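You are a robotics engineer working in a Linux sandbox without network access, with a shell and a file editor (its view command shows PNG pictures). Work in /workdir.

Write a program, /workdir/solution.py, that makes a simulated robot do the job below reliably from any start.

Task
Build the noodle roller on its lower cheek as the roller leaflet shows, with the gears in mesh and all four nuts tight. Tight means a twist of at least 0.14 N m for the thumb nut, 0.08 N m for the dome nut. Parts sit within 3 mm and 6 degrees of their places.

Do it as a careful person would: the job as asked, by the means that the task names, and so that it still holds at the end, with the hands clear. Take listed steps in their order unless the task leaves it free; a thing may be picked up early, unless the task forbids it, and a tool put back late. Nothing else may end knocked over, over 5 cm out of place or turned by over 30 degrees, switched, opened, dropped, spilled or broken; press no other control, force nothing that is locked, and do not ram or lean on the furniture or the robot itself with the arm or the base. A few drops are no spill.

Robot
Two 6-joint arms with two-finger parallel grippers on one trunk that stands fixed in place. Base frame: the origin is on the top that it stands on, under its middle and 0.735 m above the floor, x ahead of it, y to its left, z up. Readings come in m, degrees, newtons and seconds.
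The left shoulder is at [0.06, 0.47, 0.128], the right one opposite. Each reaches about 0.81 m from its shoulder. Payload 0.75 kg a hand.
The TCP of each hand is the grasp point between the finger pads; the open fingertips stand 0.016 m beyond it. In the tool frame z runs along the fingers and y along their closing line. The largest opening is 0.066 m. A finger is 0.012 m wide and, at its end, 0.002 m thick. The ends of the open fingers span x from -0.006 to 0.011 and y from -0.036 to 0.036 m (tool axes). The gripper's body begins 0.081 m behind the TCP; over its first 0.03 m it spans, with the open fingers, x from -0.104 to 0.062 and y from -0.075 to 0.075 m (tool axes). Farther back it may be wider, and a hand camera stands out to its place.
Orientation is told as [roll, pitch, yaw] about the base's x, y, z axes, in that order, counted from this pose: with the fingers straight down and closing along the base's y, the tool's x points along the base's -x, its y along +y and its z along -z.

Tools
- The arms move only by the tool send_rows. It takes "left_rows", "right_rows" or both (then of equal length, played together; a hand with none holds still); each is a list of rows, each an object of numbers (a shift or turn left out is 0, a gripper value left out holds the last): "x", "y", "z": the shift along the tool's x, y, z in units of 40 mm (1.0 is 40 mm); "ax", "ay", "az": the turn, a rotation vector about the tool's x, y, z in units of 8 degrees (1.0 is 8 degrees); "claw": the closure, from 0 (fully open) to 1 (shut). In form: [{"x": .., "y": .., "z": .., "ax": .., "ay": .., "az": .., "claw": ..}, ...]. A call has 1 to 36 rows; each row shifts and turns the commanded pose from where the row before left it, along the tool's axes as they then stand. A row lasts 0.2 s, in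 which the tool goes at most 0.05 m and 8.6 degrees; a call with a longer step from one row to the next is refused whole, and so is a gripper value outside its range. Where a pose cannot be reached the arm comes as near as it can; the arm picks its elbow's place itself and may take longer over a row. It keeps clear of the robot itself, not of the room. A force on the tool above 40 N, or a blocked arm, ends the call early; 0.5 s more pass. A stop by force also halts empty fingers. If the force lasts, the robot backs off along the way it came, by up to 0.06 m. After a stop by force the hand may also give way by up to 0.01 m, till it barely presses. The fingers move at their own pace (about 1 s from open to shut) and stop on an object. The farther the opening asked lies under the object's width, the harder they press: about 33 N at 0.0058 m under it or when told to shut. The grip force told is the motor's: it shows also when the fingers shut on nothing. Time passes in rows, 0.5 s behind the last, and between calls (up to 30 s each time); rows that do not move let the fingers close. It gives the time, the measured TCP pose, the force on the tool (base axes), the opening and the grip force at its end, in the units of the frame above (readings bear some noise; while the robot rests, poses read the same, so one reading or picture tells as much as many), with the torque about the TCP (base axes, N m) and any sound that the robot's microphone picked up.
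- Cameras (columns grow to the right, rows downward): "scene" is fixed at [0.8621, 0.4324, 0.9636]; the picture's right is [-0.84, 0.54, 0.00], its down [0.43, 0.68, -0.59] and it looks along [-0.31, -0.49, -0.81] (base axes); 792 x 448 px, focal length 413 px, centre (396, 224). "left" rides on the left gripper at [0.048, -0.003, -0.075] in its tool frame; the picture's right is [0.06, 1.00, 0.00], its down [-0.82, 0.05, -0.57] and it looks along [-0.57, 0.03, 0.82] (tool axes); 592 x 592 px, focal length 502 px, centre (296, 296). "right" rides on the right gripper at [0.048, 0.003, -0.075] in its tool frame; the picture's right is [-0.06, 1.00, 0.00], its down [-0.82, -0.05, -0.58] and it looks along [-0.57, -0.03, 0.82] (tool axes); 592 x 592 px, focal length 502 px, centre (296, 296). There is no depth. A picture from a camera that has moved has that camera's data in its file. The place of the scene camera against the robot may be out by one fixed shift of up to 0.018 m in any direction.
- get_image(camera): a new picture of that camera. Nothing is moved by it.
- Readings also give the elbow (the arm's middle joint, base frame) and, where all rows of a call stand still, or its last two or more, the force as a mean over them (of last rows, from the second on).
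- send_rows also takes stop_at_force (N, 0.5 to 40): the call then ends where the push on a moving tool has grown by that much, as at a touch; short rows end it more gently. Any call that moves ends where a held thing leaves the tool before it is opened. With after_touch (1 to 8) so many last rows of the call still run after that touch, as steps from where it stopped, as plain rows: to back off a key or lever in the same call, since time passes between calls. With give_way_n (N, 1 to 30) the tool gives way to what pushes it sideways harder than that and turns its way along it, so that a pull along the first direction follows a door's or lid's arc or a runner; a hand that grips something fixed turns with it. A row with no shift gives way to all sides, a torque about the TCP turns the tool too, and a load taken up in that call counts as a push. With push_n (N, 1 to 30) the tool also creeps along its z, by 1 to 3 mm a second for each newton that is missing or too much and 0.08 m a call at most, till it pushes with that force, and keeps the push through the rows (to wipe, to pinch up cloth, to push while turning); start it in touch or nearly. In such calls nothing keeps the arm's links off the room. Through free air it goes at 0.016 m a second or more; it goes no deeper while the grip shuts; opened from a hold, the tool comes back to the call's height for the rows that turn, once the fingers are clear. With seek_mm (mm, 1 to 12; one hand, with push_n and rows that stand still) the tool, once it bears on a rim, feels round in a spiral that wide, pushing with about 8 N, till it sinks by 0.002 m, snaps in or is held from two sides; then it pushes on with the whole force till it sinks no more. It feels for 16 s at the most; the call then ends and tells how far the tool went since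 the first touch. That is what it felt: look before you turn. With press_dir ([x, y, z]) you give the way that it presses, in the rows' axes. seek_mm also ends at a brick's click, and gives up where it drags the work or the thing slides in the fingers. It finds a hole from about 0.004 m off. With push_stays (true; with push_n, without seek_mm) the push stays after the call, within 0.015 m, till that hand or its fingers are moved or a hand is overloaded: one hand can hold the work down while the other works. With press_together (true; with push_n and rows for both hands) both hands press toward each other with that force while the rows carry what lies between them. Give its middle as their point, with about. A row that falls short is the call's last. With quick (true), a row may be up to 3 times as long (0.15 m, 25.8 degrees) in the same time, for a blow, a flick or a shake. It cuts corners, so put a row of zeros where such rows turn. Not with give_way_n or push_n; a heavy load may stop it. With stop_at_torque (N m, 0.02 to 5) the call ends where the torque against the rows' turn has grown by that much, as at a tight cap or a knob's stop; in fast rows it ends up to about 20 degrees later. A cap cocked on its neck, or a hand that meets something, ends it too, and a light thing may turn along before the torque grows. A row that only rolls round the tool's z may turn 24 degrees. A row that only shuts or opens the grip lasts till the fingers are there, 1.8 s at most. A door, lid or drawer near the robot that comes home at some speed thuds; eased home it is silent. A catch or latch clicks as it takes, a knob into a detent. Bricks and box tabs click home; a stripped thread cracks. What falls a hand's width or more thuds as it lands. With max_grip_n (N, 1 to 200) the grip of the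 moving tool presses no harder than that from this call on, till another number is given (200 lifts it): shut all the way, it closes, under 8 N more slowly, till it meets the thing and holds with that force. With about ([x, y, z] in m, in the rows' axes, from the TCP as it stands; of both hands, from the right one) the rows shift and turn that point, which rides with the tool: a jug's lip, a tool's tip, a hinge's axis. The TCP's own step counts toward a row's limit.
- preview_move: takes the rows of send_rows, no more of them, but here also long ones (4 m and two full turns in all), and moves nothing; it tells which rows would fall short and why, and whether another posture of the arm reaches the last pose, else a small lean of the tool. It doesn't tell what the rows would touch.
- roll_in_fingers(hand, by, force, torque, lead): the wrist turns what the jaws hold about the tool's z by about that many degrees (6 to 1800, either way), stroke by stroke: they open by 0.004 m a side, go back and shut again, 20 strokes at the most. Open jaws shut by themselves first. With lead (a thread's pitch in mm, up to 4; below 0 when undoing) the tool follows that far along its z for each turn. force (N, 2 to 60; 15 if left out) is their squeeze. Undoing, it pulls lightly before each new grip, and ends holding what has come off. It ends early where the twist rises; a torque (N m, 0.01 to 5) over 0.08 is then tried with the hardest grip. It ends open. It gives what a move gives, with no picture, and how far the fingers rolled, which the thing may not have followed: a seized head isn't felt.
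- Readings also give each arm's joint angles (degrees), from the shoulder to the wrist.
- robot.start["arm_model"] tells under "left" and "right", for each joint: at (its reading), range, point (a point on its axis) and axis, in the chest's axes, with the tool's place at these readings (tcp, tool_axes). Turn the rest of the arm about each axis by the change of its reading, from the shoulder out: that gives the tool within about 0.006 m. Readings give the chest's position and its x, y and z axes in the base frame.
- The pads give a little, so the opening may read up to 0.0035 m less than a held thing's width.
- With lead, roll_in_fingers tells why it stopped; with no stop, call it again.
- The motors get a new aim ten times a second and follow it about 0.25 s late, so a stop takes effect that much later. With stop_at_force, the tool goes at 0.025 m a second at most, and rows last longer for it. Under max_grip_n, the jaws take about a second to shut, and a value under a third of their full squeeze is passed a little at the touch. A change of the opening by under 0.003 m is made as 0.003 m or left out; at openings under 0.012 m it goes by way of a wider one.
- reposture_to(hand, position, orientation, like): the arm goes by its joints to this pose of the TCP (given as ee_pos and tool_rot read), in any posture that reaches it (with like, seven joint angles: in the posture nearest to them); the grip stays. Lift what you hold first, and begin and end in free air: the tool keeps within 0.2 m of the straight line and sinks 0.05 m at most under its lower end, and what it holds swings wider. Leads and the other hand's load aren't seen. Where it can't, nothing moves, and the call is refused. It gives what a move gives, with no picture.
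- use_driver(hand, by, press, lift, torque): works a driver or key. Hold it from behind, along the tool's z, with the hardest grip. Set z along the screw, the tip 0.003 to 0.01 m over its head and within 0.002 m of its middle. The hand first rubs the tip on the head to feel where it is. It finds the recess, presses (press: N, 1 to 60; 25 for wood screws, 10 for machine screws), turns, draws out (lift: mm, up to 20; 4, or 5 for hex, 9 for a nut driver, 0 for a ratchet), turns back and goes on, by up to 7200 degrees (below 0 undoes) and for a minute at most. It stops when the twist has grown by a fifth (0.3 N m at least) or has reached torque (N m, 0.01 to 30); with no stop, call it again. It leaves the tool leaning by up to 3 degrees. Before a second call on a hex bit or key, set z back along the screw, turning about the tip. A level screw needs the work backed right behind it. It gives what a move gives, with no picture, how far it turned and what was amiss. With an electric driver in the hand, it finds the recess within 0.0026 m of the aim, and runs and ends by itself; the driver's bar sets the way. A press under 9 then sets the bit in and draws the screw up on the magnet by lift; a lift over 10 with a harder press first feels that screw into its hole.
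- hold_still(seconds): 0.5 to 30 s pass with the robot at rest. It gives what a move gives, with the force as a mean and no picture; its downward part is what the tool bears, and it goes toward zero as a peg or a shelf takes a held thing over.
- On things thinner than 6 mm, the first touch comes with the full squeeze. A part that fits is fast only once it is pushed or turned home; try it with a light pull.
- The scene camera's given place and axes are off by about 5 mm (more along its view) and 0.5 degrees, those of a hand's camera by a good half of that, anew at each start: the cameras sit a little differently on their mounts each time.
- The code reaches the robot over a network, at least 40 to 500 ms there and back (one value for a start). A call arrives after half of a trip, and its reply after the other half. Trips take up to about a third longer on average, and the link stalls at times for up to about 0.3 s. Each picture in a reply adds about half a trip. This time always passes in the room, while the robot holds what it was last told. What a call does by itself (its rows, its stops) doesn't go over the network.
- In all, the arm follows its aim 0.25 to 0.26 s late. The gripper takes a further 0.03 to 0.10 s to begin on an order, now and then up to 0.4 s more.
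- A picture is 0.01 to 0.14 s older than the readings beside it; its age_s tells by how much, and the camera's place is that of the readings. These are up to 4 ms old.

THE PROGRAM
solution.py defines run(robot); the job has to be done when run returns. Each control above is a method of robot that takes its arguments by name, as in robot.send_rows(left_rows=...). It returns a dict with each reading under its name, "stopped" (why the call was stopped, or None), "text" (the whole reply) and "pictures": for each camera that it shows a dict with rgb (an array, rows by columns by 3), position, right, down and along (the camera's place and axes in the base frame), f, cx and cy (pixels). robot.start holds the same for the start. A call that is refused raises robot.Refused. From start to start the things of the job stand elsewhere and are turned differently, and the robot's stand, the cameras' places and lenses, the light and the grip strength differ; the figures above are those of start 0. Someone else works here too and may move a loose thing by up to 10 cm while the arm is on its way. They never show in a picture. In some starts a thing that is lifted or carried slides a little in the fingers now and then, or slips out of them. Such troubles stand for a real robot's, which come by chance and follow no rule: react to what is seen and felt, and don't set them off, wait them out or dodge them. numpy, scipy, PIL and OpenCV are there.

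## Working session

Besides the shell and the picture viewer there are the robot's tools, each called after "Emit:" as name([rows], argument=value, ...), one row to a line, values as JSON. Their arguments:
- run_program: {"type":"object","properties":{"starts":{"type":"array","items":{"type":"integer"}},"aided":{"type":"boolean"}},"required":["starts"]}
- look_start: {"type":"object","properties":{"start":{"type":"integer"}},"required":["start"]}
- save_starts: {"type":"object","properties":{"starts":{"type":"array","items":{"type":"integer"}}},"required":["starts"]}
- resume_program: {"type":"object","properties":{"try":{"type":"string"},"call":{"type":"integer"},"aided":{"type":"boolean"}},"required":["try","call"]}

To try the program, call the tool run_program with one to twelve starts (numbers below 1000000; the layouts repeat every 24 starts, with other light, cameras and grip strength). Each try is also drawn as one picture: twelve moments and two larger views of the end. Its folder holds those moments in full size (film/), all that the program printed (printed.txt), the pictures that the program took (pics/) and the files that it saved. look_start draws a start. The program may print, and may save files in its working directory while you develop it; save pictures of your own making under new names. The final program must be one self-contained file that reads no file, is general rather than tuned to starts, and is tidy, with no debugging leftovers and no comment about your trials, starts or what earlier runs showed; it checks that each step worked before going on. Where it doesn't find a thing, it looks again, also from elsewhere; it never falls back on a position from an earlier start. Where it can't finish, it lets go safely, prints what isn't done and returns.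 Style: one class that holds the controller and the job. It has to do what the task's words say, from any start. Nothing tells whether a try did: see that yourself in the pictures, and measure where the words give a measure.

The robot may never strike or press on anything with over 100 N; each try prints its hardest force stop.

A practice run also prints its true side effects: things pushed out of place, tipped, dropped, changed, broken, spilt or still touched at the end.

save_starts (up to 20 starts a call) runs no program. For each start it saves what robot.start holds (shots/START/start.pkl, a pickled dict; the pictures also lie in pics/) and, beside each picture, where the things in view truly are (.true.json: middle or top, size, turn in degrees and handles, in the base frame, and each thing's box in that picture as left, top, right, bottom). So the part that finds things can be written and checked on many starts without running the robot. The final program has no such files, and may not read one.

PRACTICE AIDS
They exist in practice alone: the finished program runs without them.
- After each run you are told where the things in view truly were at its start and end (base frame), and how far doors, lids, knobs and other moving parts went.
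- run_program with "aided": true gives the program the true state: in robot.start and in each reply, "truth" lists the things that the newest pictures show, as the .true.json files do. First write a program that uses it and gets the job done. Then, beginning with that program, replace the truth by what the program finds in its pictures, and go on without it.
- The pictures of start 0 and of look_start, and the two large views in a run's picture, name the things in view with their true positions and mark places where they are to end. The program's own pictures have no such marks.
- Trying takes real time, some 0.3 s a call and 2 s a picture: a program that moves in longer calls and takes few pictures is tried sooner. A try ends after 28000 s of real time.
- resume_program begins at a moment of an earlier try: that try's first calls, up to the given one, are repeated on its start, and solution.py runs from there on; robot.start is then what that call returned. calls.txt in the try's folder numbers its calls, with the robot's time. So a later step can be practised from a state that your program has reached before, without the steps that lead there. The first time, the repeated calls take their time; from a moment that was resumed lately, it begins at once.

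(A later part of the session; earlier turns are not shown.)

```bash
cd /workdir && cat src/c_vision.py
```

```text
# ---------------------------------------------------------------- pictures

def picture_pose(picture):
    axes = Rotation.from_matrix(np.array([picture["right"], picture["down"], picture["along"]]).T)
    return frame(axes.as_matrix(), picture["position"])


def make_view(picture, pose):
    rgb = np.ascontiguousarray(picture["rgb"], np.uint8)
    return Record(rgb=rgb, pose=pose, focal=picture["f"], centre=np.array([picture["cx"], picture["cy"]]) - 0.5,
                  free=np.ones(rgb.shape[:2], np.uint8))


def project(view, points):
    local = (points - view.pose[:3, 3]) @ view.pose[:3, :3]
    return local[..., :2] / np.maximum(local[..., 2:], 5 * MM) * view.focal + view.centre


def sample(image, pixels, method=cv2.INTER_LINEAR):
    """The image's values at pixel places of any shape; zero outside of it."""
    if not pixels.size:
        return np.zeros(pixels.shape[:-1] + image.shape[2:], image.dtype)
    table = np.clip(pixels, -9, 9999).astype(np.float32).reshape(-1, pixels.shape[-2], 2)
    return cv2.remap(image, table, None, method).reshape(pixels.shape[:-1] + image.shape[2:])


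def in_sight(view, points, blockers=()):
    seen = sample(view.free, project(view, points), cv2.INTER_NEAREST) > 0
    seen[seen] = ~hidden(points[seen], view.pose[:3, 3], blockers)
    return seen


def mask_fingers(view, mount, opening):
    camera = Record(pose=mount, focal=view.focal, centre=view.centre)
    finger = FINGER + (0, opening / 2, 0)
    for side in (-1, 1):
        for low, high in ((-0.035, 1), (-0.055, -0.03)):
            piece = finger[(finger[:, 2] > low) & (finger[:, 2] < high)] * (1, side, 1)
            cv2.fillConvexPoly(view.free, cv2.convexHull(project(camera, piece).round().astype(np.int32)), 0)
    view.free = cv2.erode(view.free, np.ones((11, 11)), borderValue=0)


def blurred(image, sigma):
    return cv2.GaussianBlur(image.astype(np.float32), (0, 0), sigma)


def light(view, sigma=0.8):
    """Colours on a linear scale, on which a blurred edge keeps its place."""
    return blurred(cv2.LUT(view.rgb, (np.arange(256, dtype=np.float32) / 255) ** 2.2), sigma)


def redness(view):
    red, green, blue = cv2.split(blurred(view.rgb, 0.8))
    return np.clip((red - 2 * green + blue) / (red + 30), 0, 0.3) / 0.3


def white_line(view):
    """How much brighter than the mat around it each pixel is."""
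    image = blurred(view.rgb, 0.8)
    red, green, blue = cv2.split(cv2.morphologyEx(image, cv2.MORPH_OPEN, np.ones((9, 9))))
    return blurred(np.log((image[..., 2] + 20) / (blue + 20)) * ((red < 1.1 * green) & (blue > 0.7 * green)), 1.2)


def outline_in(view, edges, pose, blockers=(), rim_only=False):
    """Those edge samples of a model that show in a view, with their pixels and outward normals."""
    sight = placed(inverse(pose), view.pose[:3, 3]) - edges[:, :3]
    first, second = (sight * edges[:, 6:9]).sum(1) > 0, (sight * edges[:, 9:12]).sum(1) > 0
    rim = first != second
    shown = np.flatnonzero(rim if rim_only else rim | (first & (edges[:, 12] > 0)))
    shown = shown[in_sight(view, placed(pose, edges[shown, :3]), blockers)]
    edges = edges[shown]
    pixels = project(view, placed(pose, edges[:, :3]))
    along = project(view, placed(pose, edges[:, :3] + edges[:, 3:6] * edges[:, 13:])) - pixels
    normals = unit(along[:, ::-1] * (1, -1))
    outward = project(view, placed(pose, edges[:, :3] + (edges[:, 6:9] + edges[:, 9:12]) * MM)) - pixels
    normals[(normals * outward).sum(1) < 0] *= -1
    return Record(points=edges[:, :3], pixels=pixels, normals=normals, lengths=norm(along), rim=rim[shown])


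def snap(image, outline, reach, ridge=False):
    """For each sample, how far along its normal the nearest strong edge (or ridge) lies, and its strength."""
    steps = np.arange(-reach - 1, reach + 1.1, 0.5)
    profile = sample(image, outline.pixels[:, None] + outline.normals[:, None] * steps[:, None], cv2.INTER_CUBIC)
    response = profile[:, 1:-1] if ridge else profile[:, :-2] - profile[:, 2:]
    if response.ndim == 3:
        response = norm(response / (profile.mean(1, keepdims=True) + 0.012))
    before, here, after = response[:, :-2], response[:, 1:-1], response[:, 2:]
    peaks = np.maximum(here, 0) * ((here >= before) & (here > after))
    best = (np.sqrt(peaks) * np.exp(-(steps[2:-2] / reach) ** 2)).argmax(1)
    rows = np.arange(len(best))
    before, here, after = before[rows, best], here[rows, best], after[rows, best]
    fine = 0.25 * (before - after) / np.minimum(before - 2 * here + after, -1e-6)
    return steps[best + 2] + np.clip(fine, -0.25, 0.25), peaks[rows, best]


def fit_pose(pose, pivot, spread, measure, reaches):
    """Moves a pose so that its model meets measured edges; returns it with the information gained.

    spread: how far it may turn about (degrees) and move along (mm) the pivot frame's axes.
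    measure(pose, reach) yields (view, outline, offsets, weights).
    """
    prior = np.diag(1 / np.r_[np.radians(spread[:3]), np.array(spread[3:]) * MM] ** 2)
    start, change, information = inverse(pivot) @ pose, np.zeros(6), np.zeros((6, 6))
    for reach in reaches:
        slopes, offsets, weights = [np.zeros((0, 6))], [[]], [[]]
        for view, outline, offset, weight in measure(pose, reach):
            points = placed(pose, outline.points)
            local = (points - view.pose[:3, 3]) @ view.pose[:3, :3]
            pull = np.c_[outline.normals, -(outline.normals * local[:, :2]).sum(1) / local[:, 2]]
            pull = (pull * view.focal / local[:, 2:]) @ view.pose[:3, :3].T @ pivot[:3, :3]
            slopes.append(np.c_[np.cross(placed(inverse(pivot), points) - change[3:], pull), pull])
            offsets.append(offset)
            weights.append(weight)
        slopes, offsets, weights = np.vstack(slopes), np.concatenate(offsets), np.concatenate(weights)
        step = np.zeros(6)
        for scale in reach * np.array([1, 0.5, 0.3, 0.25]):
            trust = weights / (1 + ((offsets - slopes @ step) / scale) ** 2) ** 2 / (0.5 * reach) ** 2
            information = slopes.T @ (slopes * trust[:, None])
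            step = np.linalg.solve(information + prior, slopes.T @ (trust * offsets) - prior @ change)
        change += step
        pose = pivot @ twist(change) @ start
    return pose, information


def slide(image, outline, reach, step):
    """The pixel shift at which the image falls off most across an outline, and the sum of that fall."""
    shifts = np.stack(grid(*[np.arange(-reach, reach + 1, step)] * 2), 1)[:, None]
    across = outline.normals * step
    fall = sample(image, outline.pixels - across + shifts) - sample(image, outline.pixels + across + shifts)
    best = fall.sum(1).argmax()
    return shifts[best, 0], fall[best].sum()


def locate_camera(view, cheeks, blockers, doubt):
    """The camera's pose by the board's white line and the cheeks, with its information in the camera's axes.

    doubt is how many degrees the view's pose may be off.
    """
    red, line, crisp = redness(view), white_line(view), light(view)[..., 0] * 3
    cheek_edges = np.vstack([np.c_[placed(pose, CHEEK[:, :3]), (CHEEK[:, 3:12].reshape(-1, 3) @ pose[:3, :3].T)
                                   .reshape(-1, 9), CHEEK[:, 12:]] for pose in cheeks])
    board = np.eye(4)
    if doubt > 2:
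        soft, wide = blurred(red, 3), Record(**{**vars(view), "free": np.ones_like(view.free)})
        for reach, step in ((120, 5), (20, 2)):
            trials = []
            for roll in (-7.5, -5, -2.5, 0, 2.5, 5, 7.5):
                rolled = view.pose @ spin("z", roll) @ inverse(view.pose) @ board
                (right, down), score = slide(soft, outline_in(wide, cheek_edges, rolled), reach, step)
                aside = twist(np.r_[-down, right, 0, 0, 0, 0] / (1.06 * view.focal))
                trials.append((score, view.pose @ aside @ inverse(view.pose) @ rolled))
            board = max(trials, key=lambda trial: trial[0])[1]

    def measure(pose, reach):
        outline = outline_in(view, cheek_edges, pose, solids_at(pose, blockers), rim_only=reach < 10)
        offsets, strength = snap(red if reach > 3 else crisp, outline, reach)
        yield view, outline, offsets, np.clip(strength / 0.1, 0, 1) ** 2
        if reach < 10:
            outline = outline_in(view, BOARD_LINE, pose, solids_at(pose, blockers))
            offsets, strength = snap(line, outline, 4 * reach if reach > 5 else reach, ridge=True)
            yield view, outline, offsets, np.clip(strength / 0.15, 0, 1) ** 2 * (strength > 0.04)

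    reaches = (14, 10, 10, 9, 9, 6, 5, 3, 2, 2) if doubt > 2 else (9, 9, 6, 5, 3, 2, 2)
    board, information = fit_pose(board, view.pose, [doubt] * 3 + [4 * doubt] * 3, measure, reaches)
    return inverse(board) @ view.pose, information


CHEEK = np.array(CHEEK_EDGES)


def locate_mount(view, mount):
    """Where the camera truly sits on the hand, from the open fingertips in its picture."""
    samples = []
    for side in (-1, 1):
        near, far = (FINGERTIP / MM + (x, side * FULL_OPENING / MM / 2, 0) for x in (5.1, -5.1))
        for a, b, out in ((near, far, (0, -side, 0)), (far, far + (-4.6, side * 0.5, -20), (0, -side, 0)),
                          (near, near + FINGER_RIDGE * (1, side, 1), (1, 0, 0))):
            samples += edge(a, b, out, out, True, 0.6)
    samples = np.array(samples)
    camera = Record(pose=mount, focal=view.focal, centre=view.centre)
    darkness = -np.sqrt(light(view)[..., 1]) * 3

    def outline_at(pose):
        pixels = project(camera, placed(pose, samples[:, :3]))
        normals = unit(project(camera, placed(pose, samples[:, :3] + samples[:, 3:6] * MM)) - pixels)[:, ::-1] * (1, -1)
        outward = project(camera, placed(pose, samples[:, :3] + samples[:, 6:9] * MM)) - pixels
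        return Record(points=samples[:, :3], pixels=pixels, normals=normals * np.sign((normals * outward).sum(1))[:, None])

    def measure(pose, reach):
        outline = outline_at(pose)
        offsets, strength = snap(darkness, outline, reach)
        yield camera, outline, offsets, np.clip(strength / 0.1, 0, 1) ** 2

    (right, down), _ = slide(blurred(darkness, 4), outline_at(np.eye(4)), 54, 6)
    guess = shift(*mount[:3, :3] @ (right, down, 0) * 0.1 / view.focal)
    fingers, _ = fit_pose(guess, shift(*FINGERTIP), [0.01] * 3 + [5] * 3, measure, (20, 14, 8, 4, 2, 2))
    return inverse(fingers) @ mount


FINGER_RIDGE = np.array([2.6, 5.3, -12])


def plan_view(view, image, height, xs, ys):
    """The image as seen from above, on a level plane."""
    x, y = np.meshgrid(xs, ys, indexing="ij")
    return sample(image, project(view, np.stack([x, y, np.full_like(x, height)], -1)))


def find_board(view):
    """The board's pose in the frame of the scene camera's given pose, and how well it matches (0 to 1)."""
    cell = 4 * MM
    xs, ys = np.arange(0.05, 1.0, cell), np.arange(-0.72, 0.72, cell)
    red, green, blue = cv2.split(blurred(view.rgb, 0.8))
    mat = plan_view(view, np.clip((1.17 - red / (green + 1)) * 8, 0, 1) * (green > 35), BOARD_TOP, xs, ys)
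    paint = plan_view(view, redness(view), 0.028, xs, ys)
    best = (-np.inf, None)
    for yaw in np.arange(-24, 24.1, 1.5):
        def drawn(*outlines):
            image = np.zeros((121, 221), np.float32)
            for outline in outlines:
                cells = (outline - (85, 0)) @ spin("z", yaw)[:2, :2].T * MM / cell + (60, 110)
                cv2.fillPoly(image, [(cells[:, ::-1] * 8).round().astype(np.int32)], 1, shift=3)
            return image

        cheeks = drawn(*[CHEEK_OUTLINE + place[:2] for kind, place in KIT_PLACES if "cheek" in kind])
        score = (cv2.matchTemplate(paint, cheeks, cv2.TM_CCOEFF_NORMED)
                 + cv2.matchTemplate(mat, drawn(rectangle(-70, 240, -370, 370)) - cheeks, cv2.TM_CCOEFF_NORMED)) / 2
        row, column = np.unravel_index(score.argmax(), score.shape)
        if score[row, column] > best[0]:
            best = score[row, column], shift(xs[row + 60], ys[column + 110]) @ spin("z", yaw) @ shift(-85 * MM)
    return best[1], best[0]


def find_leaflet(view):
    """The pose of the leaflet that leans behind the board."""
    red, _, blue = cv2.split(blurred(view.rgb, 1))
    paper = blurred(np.clip(blue / (red + 1) - 0.55, 0, 0.25) * np.clip(blue / 60 - 1, 0, 1), 1.5)
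    edges, best = LEAFLET.edges, (-np.inf, None)
    inward = np.cross(edges[:, 3:6], (0, 0, 1)) * 5 * MM
    x, y = grid(np.arange(-0.22, -0.08, 3 * MM), np.arange(-0.12, 0.12, 4 * MM))
    places = np.c_[x, y, 0 * x][:, None]
    for yaw in range(-20, 21):
        pose = spin("z", yaw) @ spin("y", LEAFLET_SLOPE)
        inside, outside = (sample(paper, project(view, placed(pose, edges[:, :3] + sign * inward) + places))
                           for sign in (1, -1))
        score = (inside - outside).sum(1)
        if score.max() > best[0]:
            best = score.max(), shift(*places[score.argmax(), 0]) @ pose
    return best[1], best[0]


def closeups(views, point, radius, sharpness):
    """Cut-outs round a point, at no more than so many pixels to the millimetre, the nearest first."""
    found = []
    for view in sorted(views, key=lambda view: norm(point - view.pose[:3, 3])):
        depth = placed(inverse(view.pose), point)[2]
        if depth < 0.03:
            continue
        middle, half = project(view, point), 1.2 * radius * view.focal / depth + 8
        (left, top), (right, bottom) = np.clip([middle - half, middle + half], 0, view.free.shape[::-1]).astype(int)
        free = view.free[top:bottom, left:right]
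        if min(free.shape) < 16 or free.sum() < 0.15 * min(4 * half ** 2, view.free.size):
            continue
        zoom = min(1.0, sharpness * depth / MM / view.focal)
        rgb, free = (cv2.resize(image, None, fx=zoom, fy=zoom, interpolation=cv2.INTER_AREA)
                     for image in (view.rgb[top:bottom, left:right], free))
        found.append(Record(rgb=rgb, free=free, pose=view.pose, focal=view.focal * zoom,
                            centre=(view.centre - (left, top) + 0.5) * zoom - 0.5))
        found[-1].light = light(found[-1])
    return found


def fit_shape(shape, pose, views, spread, reaches, blockers=(), pivot=None):
    """The pose at which a part's edges meet those in the close-ups."""
    def measure(pose, reach):
        solids = solids_at(pose, shape.solids) + list(blockers)
        for view in views:
            outline = outline_in(view, shape.edges, pose, solids)
            offsets, strength = snap(view.light, outline, reach)
            yield view, outline, offsets, np.clip(strength / 0.2, 0, 1) ** 2 * np.clip(outline.lengths / 4, 0, 1)

    return fit_pose(pose, shift(*placed(pose, shape.middle)) if pivot is None else pivot, spread, measure, reaches)[0]


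def agreement(shape, pose, views, blockers=()):
    """How much of a part's outline the close-ups confirm: as a share, and as a score that grows with its length."""
    solids, confirmed, total = solids_at(pose, shape.solids) + list(blockers), 0.0, 1e-9
    for view in views:
        outline = outline_in(view, shape.edges, pose, solids)
        offsets, strength = snap(view.light, outline, 3)
        confirmed += outline.lengths @ (np.exp(-(offsets / 1.2) ** 2) * np.clip(strength / 0.15 - 0.1, 0, 1))
        total += outline.lengths.sum()
    return confirmed / total, confirmed - 0.4 * total


# ---------------------------------------------------------------- finding loose parts

def ramp(values, low, high):
    return np.clip((values - low) / (high - low), 0, 1)


def colour_logs(view):
    """Red against green, green against blue, and brightness."""
    red, green, blue = cv2.split(np.log(light(view, 1.2) + 0.002))
    return cv2.merge([red - green, green - blue, green])


def mat_colour(view, blockers):
    x, y = grid(np.arange(-0.05, 0.22, 0.01), np.arange(-0.35, 0.35, 0.01))
    points = np.c_[x, y, np.full_like(x, BOARD_TOP)]
    logs = sample(colour_logs(view), project(view, points[in_sight(view, points, blockers)]))
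    return np.r_[np.median(logs[:, :2], axis=0), np.percentile(logs[:, 2], 75)] if len(logs) > 100 else None


def tints(view):
    """How much each pixel looks like each material, judged against the mat."""
    warm, yellow, bright = cv2.split(colour_logs(view) - view.mat.astype(np.float32))
    neutral = ramp(warm - 1.2 * yellow, 0.1, 0.24) * ramp(warm, 0.15, 0.25) * ramp(warm, 0.65, 0.55)
    dark = ramp(warm, 0.2, 0.3) * ramp(bright, -0.7, -1.1) * (warm < 1.1) * (yellow < 1.0)
    maps = {"brass": ramp(yellow, 1.2, 1.8) * (bright > -1.3), "black": np.maximum(neutral * ramp(bright, 0.1, -0.3), dark),
            "white": neutral * ramp(bright, 0, 0.5), "steel": neutral * ramp(bright, -0.7, -0.3), "red": ramp(warm, 1.1, 1.4)}
    return {name: cv2.morphologyEx(image, cv2.MORPH_OPEN, np.ones((4, 4))) for name, image in maps.items()}


def tint_peaks(views, blockers, height):
    """For each material, the places at this height where the views agree on it, the strongest first."""
    cell = 4 * MM
    xs, ys = np.arange(-0.19, 0.35, cell), np.arange(-0.5, 0.5, cell)
    x, y = grid(xs, ys)
    points, seen, sums = np.c_[x, y, np.full_like(x, height)], 0.3, {}
    for view in views:
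        sight = norm(points - view.pose[:3, 3]) < 0.52
        sight[sight] = in_sight(view, points[sight], [solid for solid in blockers if solid.half.max() > 0.03])
        sight = sight.reshape(len(xs), len(ys))
        seen = seen + sight
        for name, image in tints(view).items():
            sums[name] = sums.get(name, 0) + sight * plan_view(view, image, height, xs, ys)
    peaks = {}
    for name, total in sums.items():
        share = blurred((total / seen) ** 2, 1.6)
        tops = np.flatnonzero((share == cv2.dilate(share, np.ones((7, 7)))) & (share > 0.012))
        peaks[name] = points[tops[np.argsort(-share.ravel()[tops])]]
    return peaks


def edge_windows(view, half):
    """For eight directions and every pixel, the edge strength in the window round that pixel."""
    image = np.log(view.light + 0.012)
    right, down = cv2.Sobel(image, -1, 1, 0) / 8, cv2.Sobel(image, -1, 0, 1) / 8
    angles = np.arange(8) * np.pi / 8
    across = [norm(right * np.cos(angle) + down * np.sin(angle)) for angle in angles]
    maps = [np.maximum(across[k] - 1.5 * across[k - 4], 0) for k in range(8)]
    maps = np.array([blurred(image / (image + 0.12), 0.7) - 0.17 for image in maps]) * view.free
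    maps = np.pad(maps, ((0, 0), (half, half), (half, half)))
    return np.lib.stride_tricks.sliding_window_view(maps, (2 * half + 1,) * 2, axis=(1, 2))


def search(shape, attitudes, views, place, reach, blockers):
    """The pose of a part that lies near a place in one of these attitudes, and the share of its outline seen."""
    views = [view for view in views if in_sight(view, place[None] + (0, 0, 8 * MM), blockers)[0]]
    coarse, half = closeups(views, place, shape.radius + reach, 0.9)[:4], int(reach / MM) + 10
    if not coarse:
        return None, 0.0
    windows = [edge_windows(view, half) for view in coarse]
    steps = np.arange(-reach, reach + MM, 1.5 * MM)
    inside = distances(place * (1, 1, 0), block((-80, -380, -99), (250, 380, 99))) < -reach
    shifts = np.stack(grid(steps, steps, np.linspace(BOARD_TOP, 0, 1 if inside else 6) - BOARD_TOP / 2), 1)
    cells = [np.clip(np.round(project(view, place + shifts) - project(view, place)), -half, half).astype(int) + half
             for view in coarse]
    guesses = []
    for attitude in attitudes:
        pose = attitude @ shift(*-shape.middle)
        pose = shift(*place[:2], BOARD_TOP / 2 - placed(pose, shape.points)[:, 2].min()) @ pose
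        score = np.zeros(len(shifts))
        for view, window, cell in zip(coarse, windows, cells):
            outline = outline_in(view, shape.edges, pose, solids_at(pose, shape.solids[:4]))
            columns, rows = np.round(outline.pixels).astype(int).T
            seen = window[np.round(heading(outline.normals) / 22.5).astype(int) % 8, rows, columns]
            score += np.tensordot(outline.lengths.astype(np.float32), seen, 1)[cell[:, 1], cell[:, 0]]
        guesses.append((score.max(), shift(*shifts[score.argmax()]) @ pose))
    guesses = [pose for _, pose in sorted(guesses, key=lambda guess: -guess[0])[:4]]
    fine = closeups(views, placed(guesses[0], shape.middle), shape.radius + reach, 1.6)[:5]
    return best_fit(shape, guesses, fine, blockers)


def best_fit(shape, guesses, views, blockers):
    """Fits a resting part from each guess, and then from the best one's look-alikes."""
    def fitted(guess):
        pose = fit_shape(shape, guess, views, [8, 8, 8, 3, 3, 3], (4, 3, 2, 2), blockers)
        share, score = agreement(shape, pose, views, blockers)
        afloat = abs(clearance(placed(pose, shape.edges[:, :3]), 0, blockers)) / MM
        trust = 1 - 0.25 * ramp(afloat, 1.2, 3.5)
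        return score - abs(score) * (1 - trust), share * trust, pose

    best = max(map(fitted, guesses), key=lambda fit: fit[0])
    centred = best[2] @ shift(*shape.middle)
    turns = {0: [spin("x", 180)], 90: [spin("z", 30), spin("z", 60)], 360: []}[shape.period]
    alike = [centred @ turn @ shift(*-shape.middle) @ shift(z=lift) for turn in turns
             for lift in ([0] if shape.period else [0, -4 * MM, -8 * MM])]
    best = max([best, *map(fitted, alike)], key=lambda fit: fit[0])
    return best[2], best[1]


def round_attitudes(tilts, phases=(0,)):
    return [spin("z", azimuth) @ spin("y", tilt) @ spin("z", phase) for tilt in tilts for phase in phases
            for azimuth in np.linspace(0, 360, 1 + int(17 * np.sin(np.radians(tilt))), endpoint=False)]


def long_attitudes(leans, step=6):
    return [spin("z", yaw) @ spin("y", pitch) @ spin("x", roll) for pitch, roll in leans for yaw in range(0, 360, step)]


ANY_WAY = round_attitudes(np.linspace(0, 180, 11))
CRANK_UP = long_attitudes([(12, 0), (0, 0), (26, 0)])
CRANK_OVER = long_attitudes([(pitch, roll) for pitch in (-12, 0, 12) for roll in (-95, 95)] + [(-12, 0)])
LOOKS = {
    "bush": ("brass", 4, [ANY_WAY]),
    "dome nut": ("brass", 1, [ANY_WAY]),
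    "thumb nut": ("black", 3, [ANY_WAY]),
    "gear": ("white", 2, [round_attitudes([0], (0, 7.5, 15, 22.5)), round_attitudes([20, 38, 55, 72, 90], (0, 10, 20))]),
    "crank": ("steel", 1, [CRANK_UP, CRANK_OVER]),
}
```

```bash
cd /workdir && cat src/d_control.py; cat dev/build.sh dev/hooks.py dev/lib.py; cat exp/survey.py; cat tmp/det.py
```

```text
# ---------------------------------------------------------------- the job

class Trouble(Exception):
    """A step did not work."""


class RollerBuilder:
    def __init__(self, robot):
        self.robot = robot
        self.arms, self.parts, self.views, self.fixtures = {}, [], [], list(FIXTURES)
        for hand in HANDS:
            model = robot.start["arm_model"][hand]
            self.arms[hand] = Record(
                hand=hand, shoulder=np.round(robot.start["chest position"], 3) + model["point"][1], base=np.eye(4),
                offsets=np.zeros(6), bias=np.zeros(6), opening=FULL_OPENING, held=None, sightings=[])
        self.read(robot.start)
        for hand, arm in self.arms.items():
            arm.aim = forward(arm, arm.told)
            arm.mount = inverse(arm.aim) @ picture_pose(robot.start["pictures"][hand])

    # ------------------------------------------------------------ moving

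    def read(self, reply):
        """Takes over a reply's readings; the tool's pose sharpens the rounded joint angles."""
        self.reply = reply
        for hand, arm in self.arms.items():
            told = np.delete(reply[f"{hand}_joint angles"], 2)
            tool = forward(arm, told)
            turn = Rotation.from_euler("xyz", reply[f"{hand}_tool_rot"], degrees=True).as_matrix() * (-1, 1, -1)
            miss = np.r_[Rotation.from_matrix(turn @ tool[:3, :3].T).as_rotvec(), reply[f"{hand}_ee_pos"] - tool[:3, 3]]
            weights = 1 / np.repeat([6e-4, 0.12 * MM], 3)
            slopes = jacobian(arm, told) * weights[:, None]
            arm.told = told + np.linalg.solve(slopes.T @ slopes + np.eye(6) / 0.03 ** 2, slopes.T @ (miss * weights))
            arm.width = reply[f"{hand}_width"]

    @staticmethod
    def joints(arm):
        return arm.told + arm.offsets

    def tool(self, arm):
        return arm.base @ forward(arm, self.joints(arm))

    @staticmethod
    def solve(arm, poses):
        return backward(arm, inverse(arm.base) @ poses)

    @staticmethod
    def margin(arm, joints):
        return np.minimum(joint_margin(joints), joint_margin(joints - arm.offsets))

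    def send(self, arm, aims, **options):
        """Commands a series of poses in the base frame."""
        rows = []
        for aim in aims:
            distance, angle = gap(arm.aim, aim)
            count = int(max(distance / 0.045, angle / 8.4)) + 1
            start, change = arm.aim, untwist(inverse(arm.aim) @ aim)
            for share in np.linspace(0, 1, count + 1)[1:]:
                step = untwist(inverse(arm.aim) @ start @ twist(change * share))
                values = np.r_[np.degrees(step[:3]) / 8, step[3:] / 0.04]
                rows.append(dict(zip(("ax", "ay", "az", "x", "y", "z"), values.tolist())))
                arm.aim = arm.aim @ twist(step)
        for first in range(0, len(rows), 36):
            self.read(self.robot.send_rows(**{f"{arm.hand}_rows": rows[first:first + 36]}, **options))
            if self.reply["stopped"] or "out of reach" in self.reply["text"]:
                arm.aim, arm.in_step = forward(arm, arm.told), False
                raise Trouble(f"the {arm.hand} arm stopped: {self.reply['stopped'] or 'out of reach'}")

    def synchronise(self, arm):
        """Makes the commanded pose known again by commanding it outright; for free air only."""
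        turn = Rotation.from_matrix(arm.aim[:3, :3] * (-1, 1, -1)).as_euler("xyz", degrees=True)
        self.read(self.robot.reposture_to(hand=arm.hand, position=arm.aim[:3, 3].tolist(), orientation=turn.tolist(),
                                          like=np.insert(arm.told, 2, 0).tolist()))
        arm.in_step = True

    def follow(self, arm, path, **options):
        """Runs through joint angles, aiming past them by as much as friction holds each joint back."""
        slack, before, aims = np.zeros(6), self.joints(arm), []
        for joints in path:
            slack = np.clip(slack + (joints - before) / LEAST_MOTION, -1, 1)
            sag = -SAG * jacobian(arm, joints, (0, 0, -0.1))[5]
            aims.append(joints - arm.offsets - sag - arm.bias + DEAD_BAND * slack)
            before = joints
        self.send(arm, forward(arm, np.array(aims)), **options)

    def jaws(self, arm, opening, **options):
        arm.opening = opening
        row = {"claw": float(np.clip(1 - opening / 0.066, 0, 1))}
        self.read(self.robot.send_rows(**{f"{arm.hand}_rows": [row]}, **options))

    # ------------------------------------------------------------ keeping clear

    def solids(self, *skipped):
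        """Everything that stands on the table."""
        return self.fixtures + [solid for part in self.parts if not part.holder and all(part is not s for s in skipped)
                                for solid in solids_at(part.pose, part.shape.solids)]

    def obstacles(self, arm, *skipped):
        other = self.arms[HANDS[arm.hand == "left"]]
        return self.solids(*skipped) + solids_at(other.base, arm_solids(other, self.joints(other)))

    @staticmethod
    def room(arm, joints, solids, opening, load=np.zeros((0, 3))):
        """How much room the arm has, with the points of a load in its tool frame."""
        elbow, wrist, tool = (arm.base @ link for link in links(arm, joints))
        forearm = np.linspace(elbow[:3, 3], wrist[:3, 3], 10)
        return min(clearance(forearm, 0.04, solids),
                   clearance(placed(tool, np.vstack([hand_points(opening), load])),
                             np.r_[HAND_MARGIN, np.zeros(len(load))], solids))

    @staticmethod
    def between(arm, start, goal, distance=0.036, angle=7.5):
        """A straight way in joint space, in steps of at most this size, without its start."""
        poses = forward(arm, np.linspace(start, goal, 9))
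        count = max(max(d / distance, a / angle) for d, a in map(gap, poses, poses[1:])) * 8
        return np.linspace(start, goal, int(count) + 2)[1:]

    def route(self, arm, goal):
        """Corners of a free way to the goal, lifting the arm at its shoulder where needed."""
        start, solids = self.joints(arm), self.obstacles(arm)
        load = placed(arm.held.grip, arm.held.shape.points) if arm.held else np.zeros((0, 3))
        ends = [(forward(arm, joints)[:3, 3], self.room(arm, joints, solids, arm.width, load)) for joints in (start, goal)]

        def free(a, b):
            for joints in self.between(arm, a, b, 0.008, 4):
                place = forward(arm, joints)[:3, 3]
                needed = min(0.014, *[room - MM + 0.1 * max(0, norm(place - end) - 0.02) for end, room in ends])
                if self.room(arm, joints, solids, arm.width, load) < needed:
                    return False
            return True

        def lifts(joints):
            raised = [joints + (0, -up - fold, 1.6 * fold, 0, 0, 0) for up in (0, 6, 14, 24, 36) for fold in (0, 15)]
            return [corner for corner in raised if corner[1] > JOINT_LOW[1] and free(joints, corner)]

        if free(start, goal):
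            return [start, goal]
        arrivals = lifts(goal)
        ways = [[start, a, b, goal] for a in lifts(start) for b in arrivals]
        ways += [[start, a, np.r_[(a[0] + b[0]) / 2, PARKED[1:3], (a[3:] + b[3:]) / 2], b, goal] for _, a, b, _ in ways]
        for way in sorted(ways, key=lambda way: np.abs(np.diff(way, axis=0))[:, :3].sum()):
            if all(map(free, way[1:-2], way[2:-1])):
                return way
        raise Trouble(f"the {arm.hand} arm finds no free way")

    def travel(self, arm, goal):
        way = self.route(arm, goal)
        self.follow(arm, np.vstack([self.between(arm, a, b) for a, b in zip(way, way[1:])]))

    def park(self, arm):
        if np.abs(self.joints(arm) - PARKED)[:3].max() > 6:
            self.travel(arm, np.r_[PARKED[:5], self.joints(arm)[5]])
        if not arm.in_step:
            self.synchronise(arm)

    # ------------------------------------------------------------ looking

    def snapshot(self, arm):
        view = make_view(self.robot.get_image(camera=arm.hand)["pictures"][arm.hand], self.tool(arm) @ arm.mount)
        view.arm, view.told = arm, arm.told
        mask_fingers(view, arm.mount, arm.width + (MM if arm.held else 0))
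        return view

    def look(self, arm, target, direction, distance, lowest=0.0):
        """Takes a picture of a point from as near to a direction as the arm gets."""
        azimuth, lean = grid(np.arange(0, 360, 10), np.arange(-60, 90, 5))
        poses = leaning(azimuth, lean)
        cameras = poses @ arm.mount @ spin("x", 6)
        poses[:, :3, 3] = target - cameras[:, :3, 2] * distance - cameras[:, :3, 3]
        joints = self.solve(arm, poses)
        cost = np.degrees(np.arccos(np.clip(cameras[:, :3, 2] @ unit(np.array(direction, float)), -1, 1)))
        cost += 0.04 * np.abs(joints - self.joints(arm)).sum(1)
        usable, solids = np.flatnonzero((self.margin(arm, joints) > 2) & (poses[:, 2, 3] > lowest)), self.obstacles(arm)
        for index in sorted(usable, key=cost.item):
            if self.room(arm, joints[index], solids, arm.width) > 0.012:
                self.travel(arm, joints[index])
                self.read(self.robot.send_rows(**{f"{arm.hand}_rows": [{}]}))
                return self.snapshot(arm)
        return None

    def sight(self, view, doubt):
        """Locates a hand camera's view on the board and keeps that for the arm's calibration."""
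        cheeks = [part.pose for part in self.parts if "cheek" in part.kind and not part.holder]
        view.located, view.information = locate_camera(view, cheeks, self.solids(), doubt)

    def calibrate(self, arm):
        """Fits the joints' offsets, the arm's place and the camera's turn to the located views."""
        views = [view for view in self.views if view.arm is arm]
        told, seen = np.array([view.told for view in views]), inverse(np.array([view.located for view in views]))
        floor = np.diag(np.repeat([np.radians(0.05), 0.2 * MM], 3) ** 2)
        weights = [np.linalg.cholesky(inverse(4 * inverse(view.information + np.eye(6)) + floor)).T for view in views]
        scales = np.r_[[3] * 6, 0.02, 0.02, 0.003, [np.radians(0.15)] * 3]

        def misfit(values):
            change = values * scales
            arm.offsets, arm.base = change[:6], shift(*change[6:9]) @ self.base
            arm.mount = shift(*FINGERTIP) @ twist(np.r_[change[9:], 0, 0, 0]) @ shift(*-FINGERTIP) @ arm.first_mount
            off = seen @ arm.base @ forward(arm, told + arm.offsets) @ arm.mount
            off = np.c_[Rotation.from_matrix(off[:, :3, :3]).as_rotvec(), off[:, :3, 3]]
            return np.r_[(weights @ off[..., None]).ravel(), values]

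        values = least_squares(misfit, np.zeros(12), loss="soft_l1").x
        self.misfit = misfit(least_squares(misfit, values, loss="cauchy", f_scale=2).x)
        for view in views:
            view.pose = arm.base @ forward(arm, view.told + arm.offsets) @ arm.mount

    def find_bench(self):
        """Moves the hands out of the scene camera's way and finds the board and the leaflet."""
        for arm in self.arms.values():
            way = [arm.told, arm.told - (0, 16, 0, 0, 0, 0), PARKED]
            self.follow(arm, np.vstack([self.between(arm, a, b) for a, b in zip(way, way[1:])]))
            self.synchronise(arm)
        picture = self.robot.get_image(camera="scene")["pictures"]["scene"]
        given = picture_pose(picture)
        self.scene = make_view(picture, given)
        board, match = find_board(self.scene)
        if match < 0.5:
            raise Trouble("the roller board is not to be seen")
        for kind, place in KIT_PLACES:
            self.add(kind, shift(*np.array(place) * MM))
        self.scene.pose = inverse(board) @ given
        self.sight(self.scene, 1)
        self.scene.pose = self.scene.located
        board = given @ inverse(self.scene.pose)
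        self.base = inverse(shift(*board[:2, 3]) @ spin("z", yaw_of(board)))
        self.fixtures += solids_at(find_leaflet(self.scene)[0], LEAFLET.solids)
        for arm in self.arms.values():
            arm.base = self.base

    def add(self, kind, pose):
        self.parts.append(Record(kind=kind, shape=SHAPES[kind], pose=pose, holder=None, fitted=False))

    def survey(self, arm):
        """Photographs the arm's half of the table, and calibrates the arm on these pictures."""
        side = -SIDE[arm.hand]
        shoulder, given_mount, mounts = placed(self.base, arm.shoulder), arm.mount, []
        for number, (x, y, swing, slant) in enumerate(SURVEY):
            target = np.array([x, side * y, 15]) * MM
            direction = spin("z", heading(target - shoulder) + side * swing) @ spin("y", 180 - slant)
            view = self.look(arm, target, direction[:3, 2], 0.1 + 0.25 / np.cos(np.radians(slant)), lowest=0.22)
            if view is None:
                continue
            mounts.append(locate_mount(view, given_mount))
            arm.first_mount = np.median(mounts, axis=0)
            self.sight(view, 5 if number < 2 else 1.5)
            self.views.append(view)
            self.calibrate(arm)
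        self.park(arm)


SURVEY = [(30, 50, 15, 0), (-10, -20, 35, 10), (-50, 190, 15, 0), (-70, 370, 15, 0), (70, 390, 15, 0), (220, 370, 10, 10),
          (220, 200, 10, 15), (210, 30, 10, 20), (40, 30, 0, 35), (220, 120, -25, 35), (210, 330, 25, 30),
          (40, 400, 30, 25), (-70, 340, -20, 25), (-30, 150, -30, 30)]
#!/bin/bash
# build.sh [experiment.py]  -> solution.py (without argument: the final file, LOG lines stripped)
cd /workdir
if [ -n "$1" ]; then cat src/*.py dev/hooks.py "$1" > solution.py; else cat src/*.py | grep -v '^ *LOG(' > solution.py; fi
python3 -m py_compile solution.py && wc -l solution.py


# ======== DEV HOOKS ========
import pickle as _pk, time as _time, traceback as _tb, os as _os
np.set_printoptions(linewidth=220, suppress=True, precision=2)
cv2.setNumThreads(1)
_LOG = open('log.txt', 'w', buffering=1)
class Spy:
    def __init__(s, robot, n=0):
        s.r, s.start, s.Refused, s.n, s.f, s.clock, s.truth = robot, robot.start, robot.Refused, n, open('calls.pk', 'wb'), 0, robot.start.get('truth')
        global SPY; SPY = s
        _pk.dump(('start', {}, {a: b for a, b in robot.start.items() if a != 'pictures'}), s.f)
    def __getattr__(s, name):
        def call(**k):
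            o = getattr(s.r, name)(**k); s.n += 1; s.clock = o.get('clock', s.clock)
            if 'truth' in o and name == 'get_image': s.truth = o['truth']
            _pk.dump((name, k, {a: b for a, b in o.items() if a != 'pictures'}), s.f); s.f.flush()
            odd = [l for l in o['text'].split('\n') if not l.startswith(('clock', 'left_', 'right_', 'chest', 'left joints', 'right joints'))]
            if name != 'get_image' and (odd or o['stopped']): LOG('  !!', name, o['stopped'], odd)
            return o
        return call
def LOG(*a): print(f'[{SPY.n} {SPY.clock:.0f}s]', *a, file=_LOG)
def _keep(view, name, **more):
    cv2.imwrite(name + '.jpg', view.rgb[..., ::-1], [cv2.IMWRITE_JPEG_QUALITY, 97, cv2.IMWRITE_JPEG_SAMPLING_FACTOR, cv2.IMWRITE_JPEG_SAMPLING_FACTOR_444])
    view.name = _os.path.abspath(name)
    _pk.dump({**{k: v for k, v in vars(view).items() if k not in ('rgb', 'free')}, 'free': cv2.imencode('.png', view.free)[1], 'truth': SPY.truth, **more}, open(name + '.pk', 'wb'))
_snapshot = RollerBuilder.snapshot
def _snap(self, arm):
    view = _snapshot(self, arm)
    _os.makedirs('v', exist_ok=True)
    light = Record(**{**vars(view), 'arm': Record(**{**vars(arm), 'held': None, 'sightings': None})})
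    _keep(light, f'v/{SPY.n:04d}', parts=[{k: v for k, v in vars(p).items() if k not in ('shape', 'holder', 'seat')} | {'held': bool(p.holder)} for p in self.parts], fixtures=self.fixtures[len(FIXTURES):], base=self.base)
    view.name = light.name
    return view
RollerBuilder.snapshot = _snap
import glob,pickle,json,sys,time,os
for _f in sorted(glob.glob('/workdir/src/*.py')): exec(compile(open(_f).read(),_f,'exec')) if not _f.endswith('_part.py') else None
np.set_printoptions(linewidth=200,suppress=True,precision=2)
def dots(im,px,col=(255,0,0),sc=1,o=(0,0),r=10):
    for u in px: cv2.circle(im,tuple((((u-o+.5)*sc-.5)*16).astype(int).tolist()),r,col,-1,16,4)
def mont(ims,cols,out='/workdir/tmp/a.jpg'):
    H=max(i.shape[0] for i in ims);W=max(i.shape[1] for i in ims);g=np.zeros((-(-len(ims)//cols)*H,cols*W,3),np.uint8)
    for k,i in enumerate(ims): g[k//cols*H:k//cols*H+i.shape[0],k%cols*W:k%cols*W+i.shape[1]]=i
    cv2.imwrite(out,g)
def label(im,t,y=12): cv2.putText(im,t,(2,y),0,.4,(0,0,0),3);cv2.putText(im,t,(2,y),0,.4,(0,255,255),1);return im
def truth(s):
    th=json.load(open(f'/workdir/shots/{s%24}/pics/000_scene.true.json'))['things'];T={t['name']:t for t in th}
    uc=np.array(T['upper cheek']['centre']);d=uc-T['short roller']['centre'];B=spin('z',heading(d)-heading(np.array([-3.5,555])));o=uc-placed(B,[.061,.2645,0])
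    return shift(o[0],o[1])@B,th
def loadview(n):
    n=n.rsplit('.',1)[0] if n.endswith(('.pk','.jpg')) else n
    v=Record(**pickle.load(open(n+'.pk','rb')));v.rgb=cv2.imread(n+'.jpg')[...,::-1].copy();v.free=cv2.imdecode(v.free,0);v.name=n;return v
def calls(run):
    f=open(run+'/calls.pk','rb');L=[]
    while True:
        try: L.append(pickle.load(f))
        except Exception: return L
def bgr(v): return v.rgb[...,::-1].copy()
def overlay(v,items,im=None,col=(255,0,0),sc=1,o=(0,0),r=9):
    im=bgr(v) if im is None else im
    for e,p in items: dots(im,outline_in(v,SHAPES[e].edges if isinstance(e,str) else e,p).pixels,col,sc,o,r)
    return im
def LOG(*a): print(*a)
def offline(run,relocate=True,upto=None):
    L=calls(run);st=dict(L[0][2]);s=int(run.rsplit('start',1)[1])
    V=[loadview(f) for f in sorted(glob.glob(run+'/v/*.pk'))[:upto]]
    st['pictures']={h:dict(right=[1,0,0],down=[0,1,0],along=[0,0,1],position=[0,0,0]) for h in HANDS}
    job=RollerBuilder(Record(start=st));job.base=V[0].base;job.fixtures+=V[0].fixtures;job.truth=st.get('truth')
    for k,p in KIT_PLACES: job.add(k,shift(*np.array(p)*MM))
    for v in V:
        a=job.arms[v.arm.hand];v.saved=v.arm
        for k in('offsets','base','mount','first_mount'):
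            if hasattr(v.arm,k): setattr(a,k,getattr(v.arm,k))
        v.arm=a
    job.views=V
    for v in V: v.pose=v.arm.base@forward(v.arm,v.told+v.arm.offsets)@v.arm.mount
    if relocate:
        if '/009_' in run or '/010_' in run:
            S=pickle.load(open(f'/workdir/shots/{s}/start.pkl','rb'));j0=RollerBuilder(Record(start=S))
            for h,a in job.arms.items():
                ms=np.array([locate_mount(v,j0.arms[h].mount) for v in V[:28] if v.arm is a]);a.first_mount=np.median(ms,0);a.mdev=norm(ms[:,:3,3]-a.first_mount[:3,3])*1e3
            for v in V: job.sight(v,1.5)
            for a in job.arms.values(): job.calibrate(a)
        for v in V: job.sight(v,.5)
        for a in job.arms.values(): job.calibrate(a);a.misfit=norm(job.misfit[:-12].reshape(-1,6))
    return job

def cached(run):
    f=run+'/cache.pk'
    if not os.path.exists(f):
        job=offline(run);pickle.dump(({h:{k:getattr(a,k) for k in('offsets','base','mount','first_mount')} for h,a in job.arms.items()},[v.pose for v in job.views]),open(f,'wb'));return job
    job=offline(run,False);A,P=pickle.load(open(f,'rb'))
    for h in A: vars(job.arms[h]).update(A[h])
    for v,p in zip(job.views,P): v.pose=p
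    return job
def trueK(job,th=None):
    T=[t for t in job.truth if t['name'] in('upper cheek','short roller','long roller')];P=np.array([t['centre'][:2] for t in T])
    Q=np.array([{'u':(61,265),'s':(60,-290),'l':(60,-210)}[t['name'][0]] for t in T])*MM
    p,q=(P-P.mean(0))@[1,1j],(Q-Q.mean(0))@[1,1j]
    return shift(*Q.mean(0))@spin('z',np.angle((q*p.conj()).sum(),deg=True))@shift(*-P.mean(0))
def crop(v,p,r,size=220,items=(),gamma=1):
    c=project(v,p);R=r*v.focal/norm(p-v.pose[:3,3]);sc=size/2/R;o=c-R
    im=cv2.warpAffine(bgr(v),np.array([[sc,0,(.5-o[0])*sc-.5],[0,sc,(.5-o[1])*sc-.5]]),(size,size),flags=cv2.INTER_CUBIC)
    im=(255*(im/255)**gamma).astype(np.uint8)
    return overlay(v,items,im,(0,0,255),sc,o,6)
def run(robot):
    try:
        job = RollerBuilder(Spy(robot))
        job.find_bench(); _keep(job.scene, 'scene', base=job.base)
        for arm in job.arms.values():
            job.survey(arm)
            LOG(arm.hand, arm.offsets, (arm.base - job.base)[:3, 3] * 1000, arm.mount[:3, 3] * 1000, norm(job.misfit[:-12].reshape(-1, 6)))
        rng = np.random.default_rng()
        base = job.arms['left'].base; T = []
        for t in robot.start['truth']:
            p = placed(base, t['centre'])
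            if t['name'] in ('bush', 'thumb nut', 'gear', 'crank'):
                job.fixtures.append(drum(45 if t['name'] == 'crank' else 22, 0, t['foot_top_z'][1] * 1000 + 3, *p[:2] * 1000))
                if t['tilt'] > 5 or rng.random() < .3: T.append(p)
        T += [np.array(p) * MM for p in ((60, -210, 150), (60, -290, 130), (-35, -251, 100), (0, 64, 135), (56, 0, 135), (0, -64, 135), (170, 300, 20), (10, 264, 36)) if rng.random() < .4]
        for arm in job.arms.values():
            for swing, slant in ((15, 0), (-20, 50)):
                for p in sorted(T, key=lambda p: p[1]):
                    if (p[1] > 0) == (arm.hand == 'left'):
                        d = spin('z', heading(p - placed(arm.base, arm.shoulder)) - SIDE[arm.hand] * swing) @ spin('y', 180 - slant)
                        try: job.look(arm, p, d[:3, 2], .15)
                        except Trouble as e: LOG(e)
            job.park(arm)
    except Exception: LOG(_tb.format_exc())
exec(open('dev/lib.py').read())
cv2.setNumThreads(1)
ims=[]
for r in sorted(glob.glob('runs/010*'))[int(sys.argv[1])::2]:
    job=cached(r);K=trueK(job);V=job.views[:28];sol=job.solids();t0=time.time();m=None
    for v in V: c=mat_colour(v,sol);m=v.mat=m if c is None else c
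    peaks=tint_peaks(V,sol,.018);print(r,'%.1f'%(time.time()-t0),{k:len(p) for k,p in peaks.items()})
    for kind,(tint,n,sets) in LOOKS.items():
        sh=SHAPES[kind];out=[];t0=time.time()
        for p in [p for p in peaks[tint] if clearance(p[None],0,sol[1:])>.004][:7 if tint in('brass','steel') else n+2]:
            best=(None,0)
            for A in sets:
                if best[1]<.6: best=max(best,search(sh,A,V,p,.03 if kind=='crank' else .012,sol),key=lambda b:b[1])
            P,q=best
            if P is None: continue
            c=placed(P,sh.middle);T=[(norm(placed(K,t['centre'])-c)*1e3,t['tilt']) for t in job.truth if t['name']==kind];d,tt=min(T+[(99,0)])
            ti=tilt_of(P);ti=min(ti,180-ti) if kind=='gear' else ti
            out.append(f'{q:.2f}'+(f'[{d:.0f},{ti:.0f}/{tt}]' if d<20 and (d>2 or abs(ti-tt)>6) else '*' if d<20 else ''))
            if kind=='dome nut' and min(norm(placed(K,t['centre'])-c) for t in job.truth)>.02 and q>.3: out[-1]+=f'(T{ti:.0f})';v=min([v for v in V if in_sight(v,c[None])[0]],key=lambda v:norm(v.pose[:3,3]-c));ims.append(label(crop(v,c,.02,130,[(kind,P)]),r[14:]))
        print('   ',kind,'%.0fs'%(time.time()-t0),' '.join(out),end=';')
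    print()
mont(ims,12,f'tmp/d{sys.argv[1]}.jpg')
```

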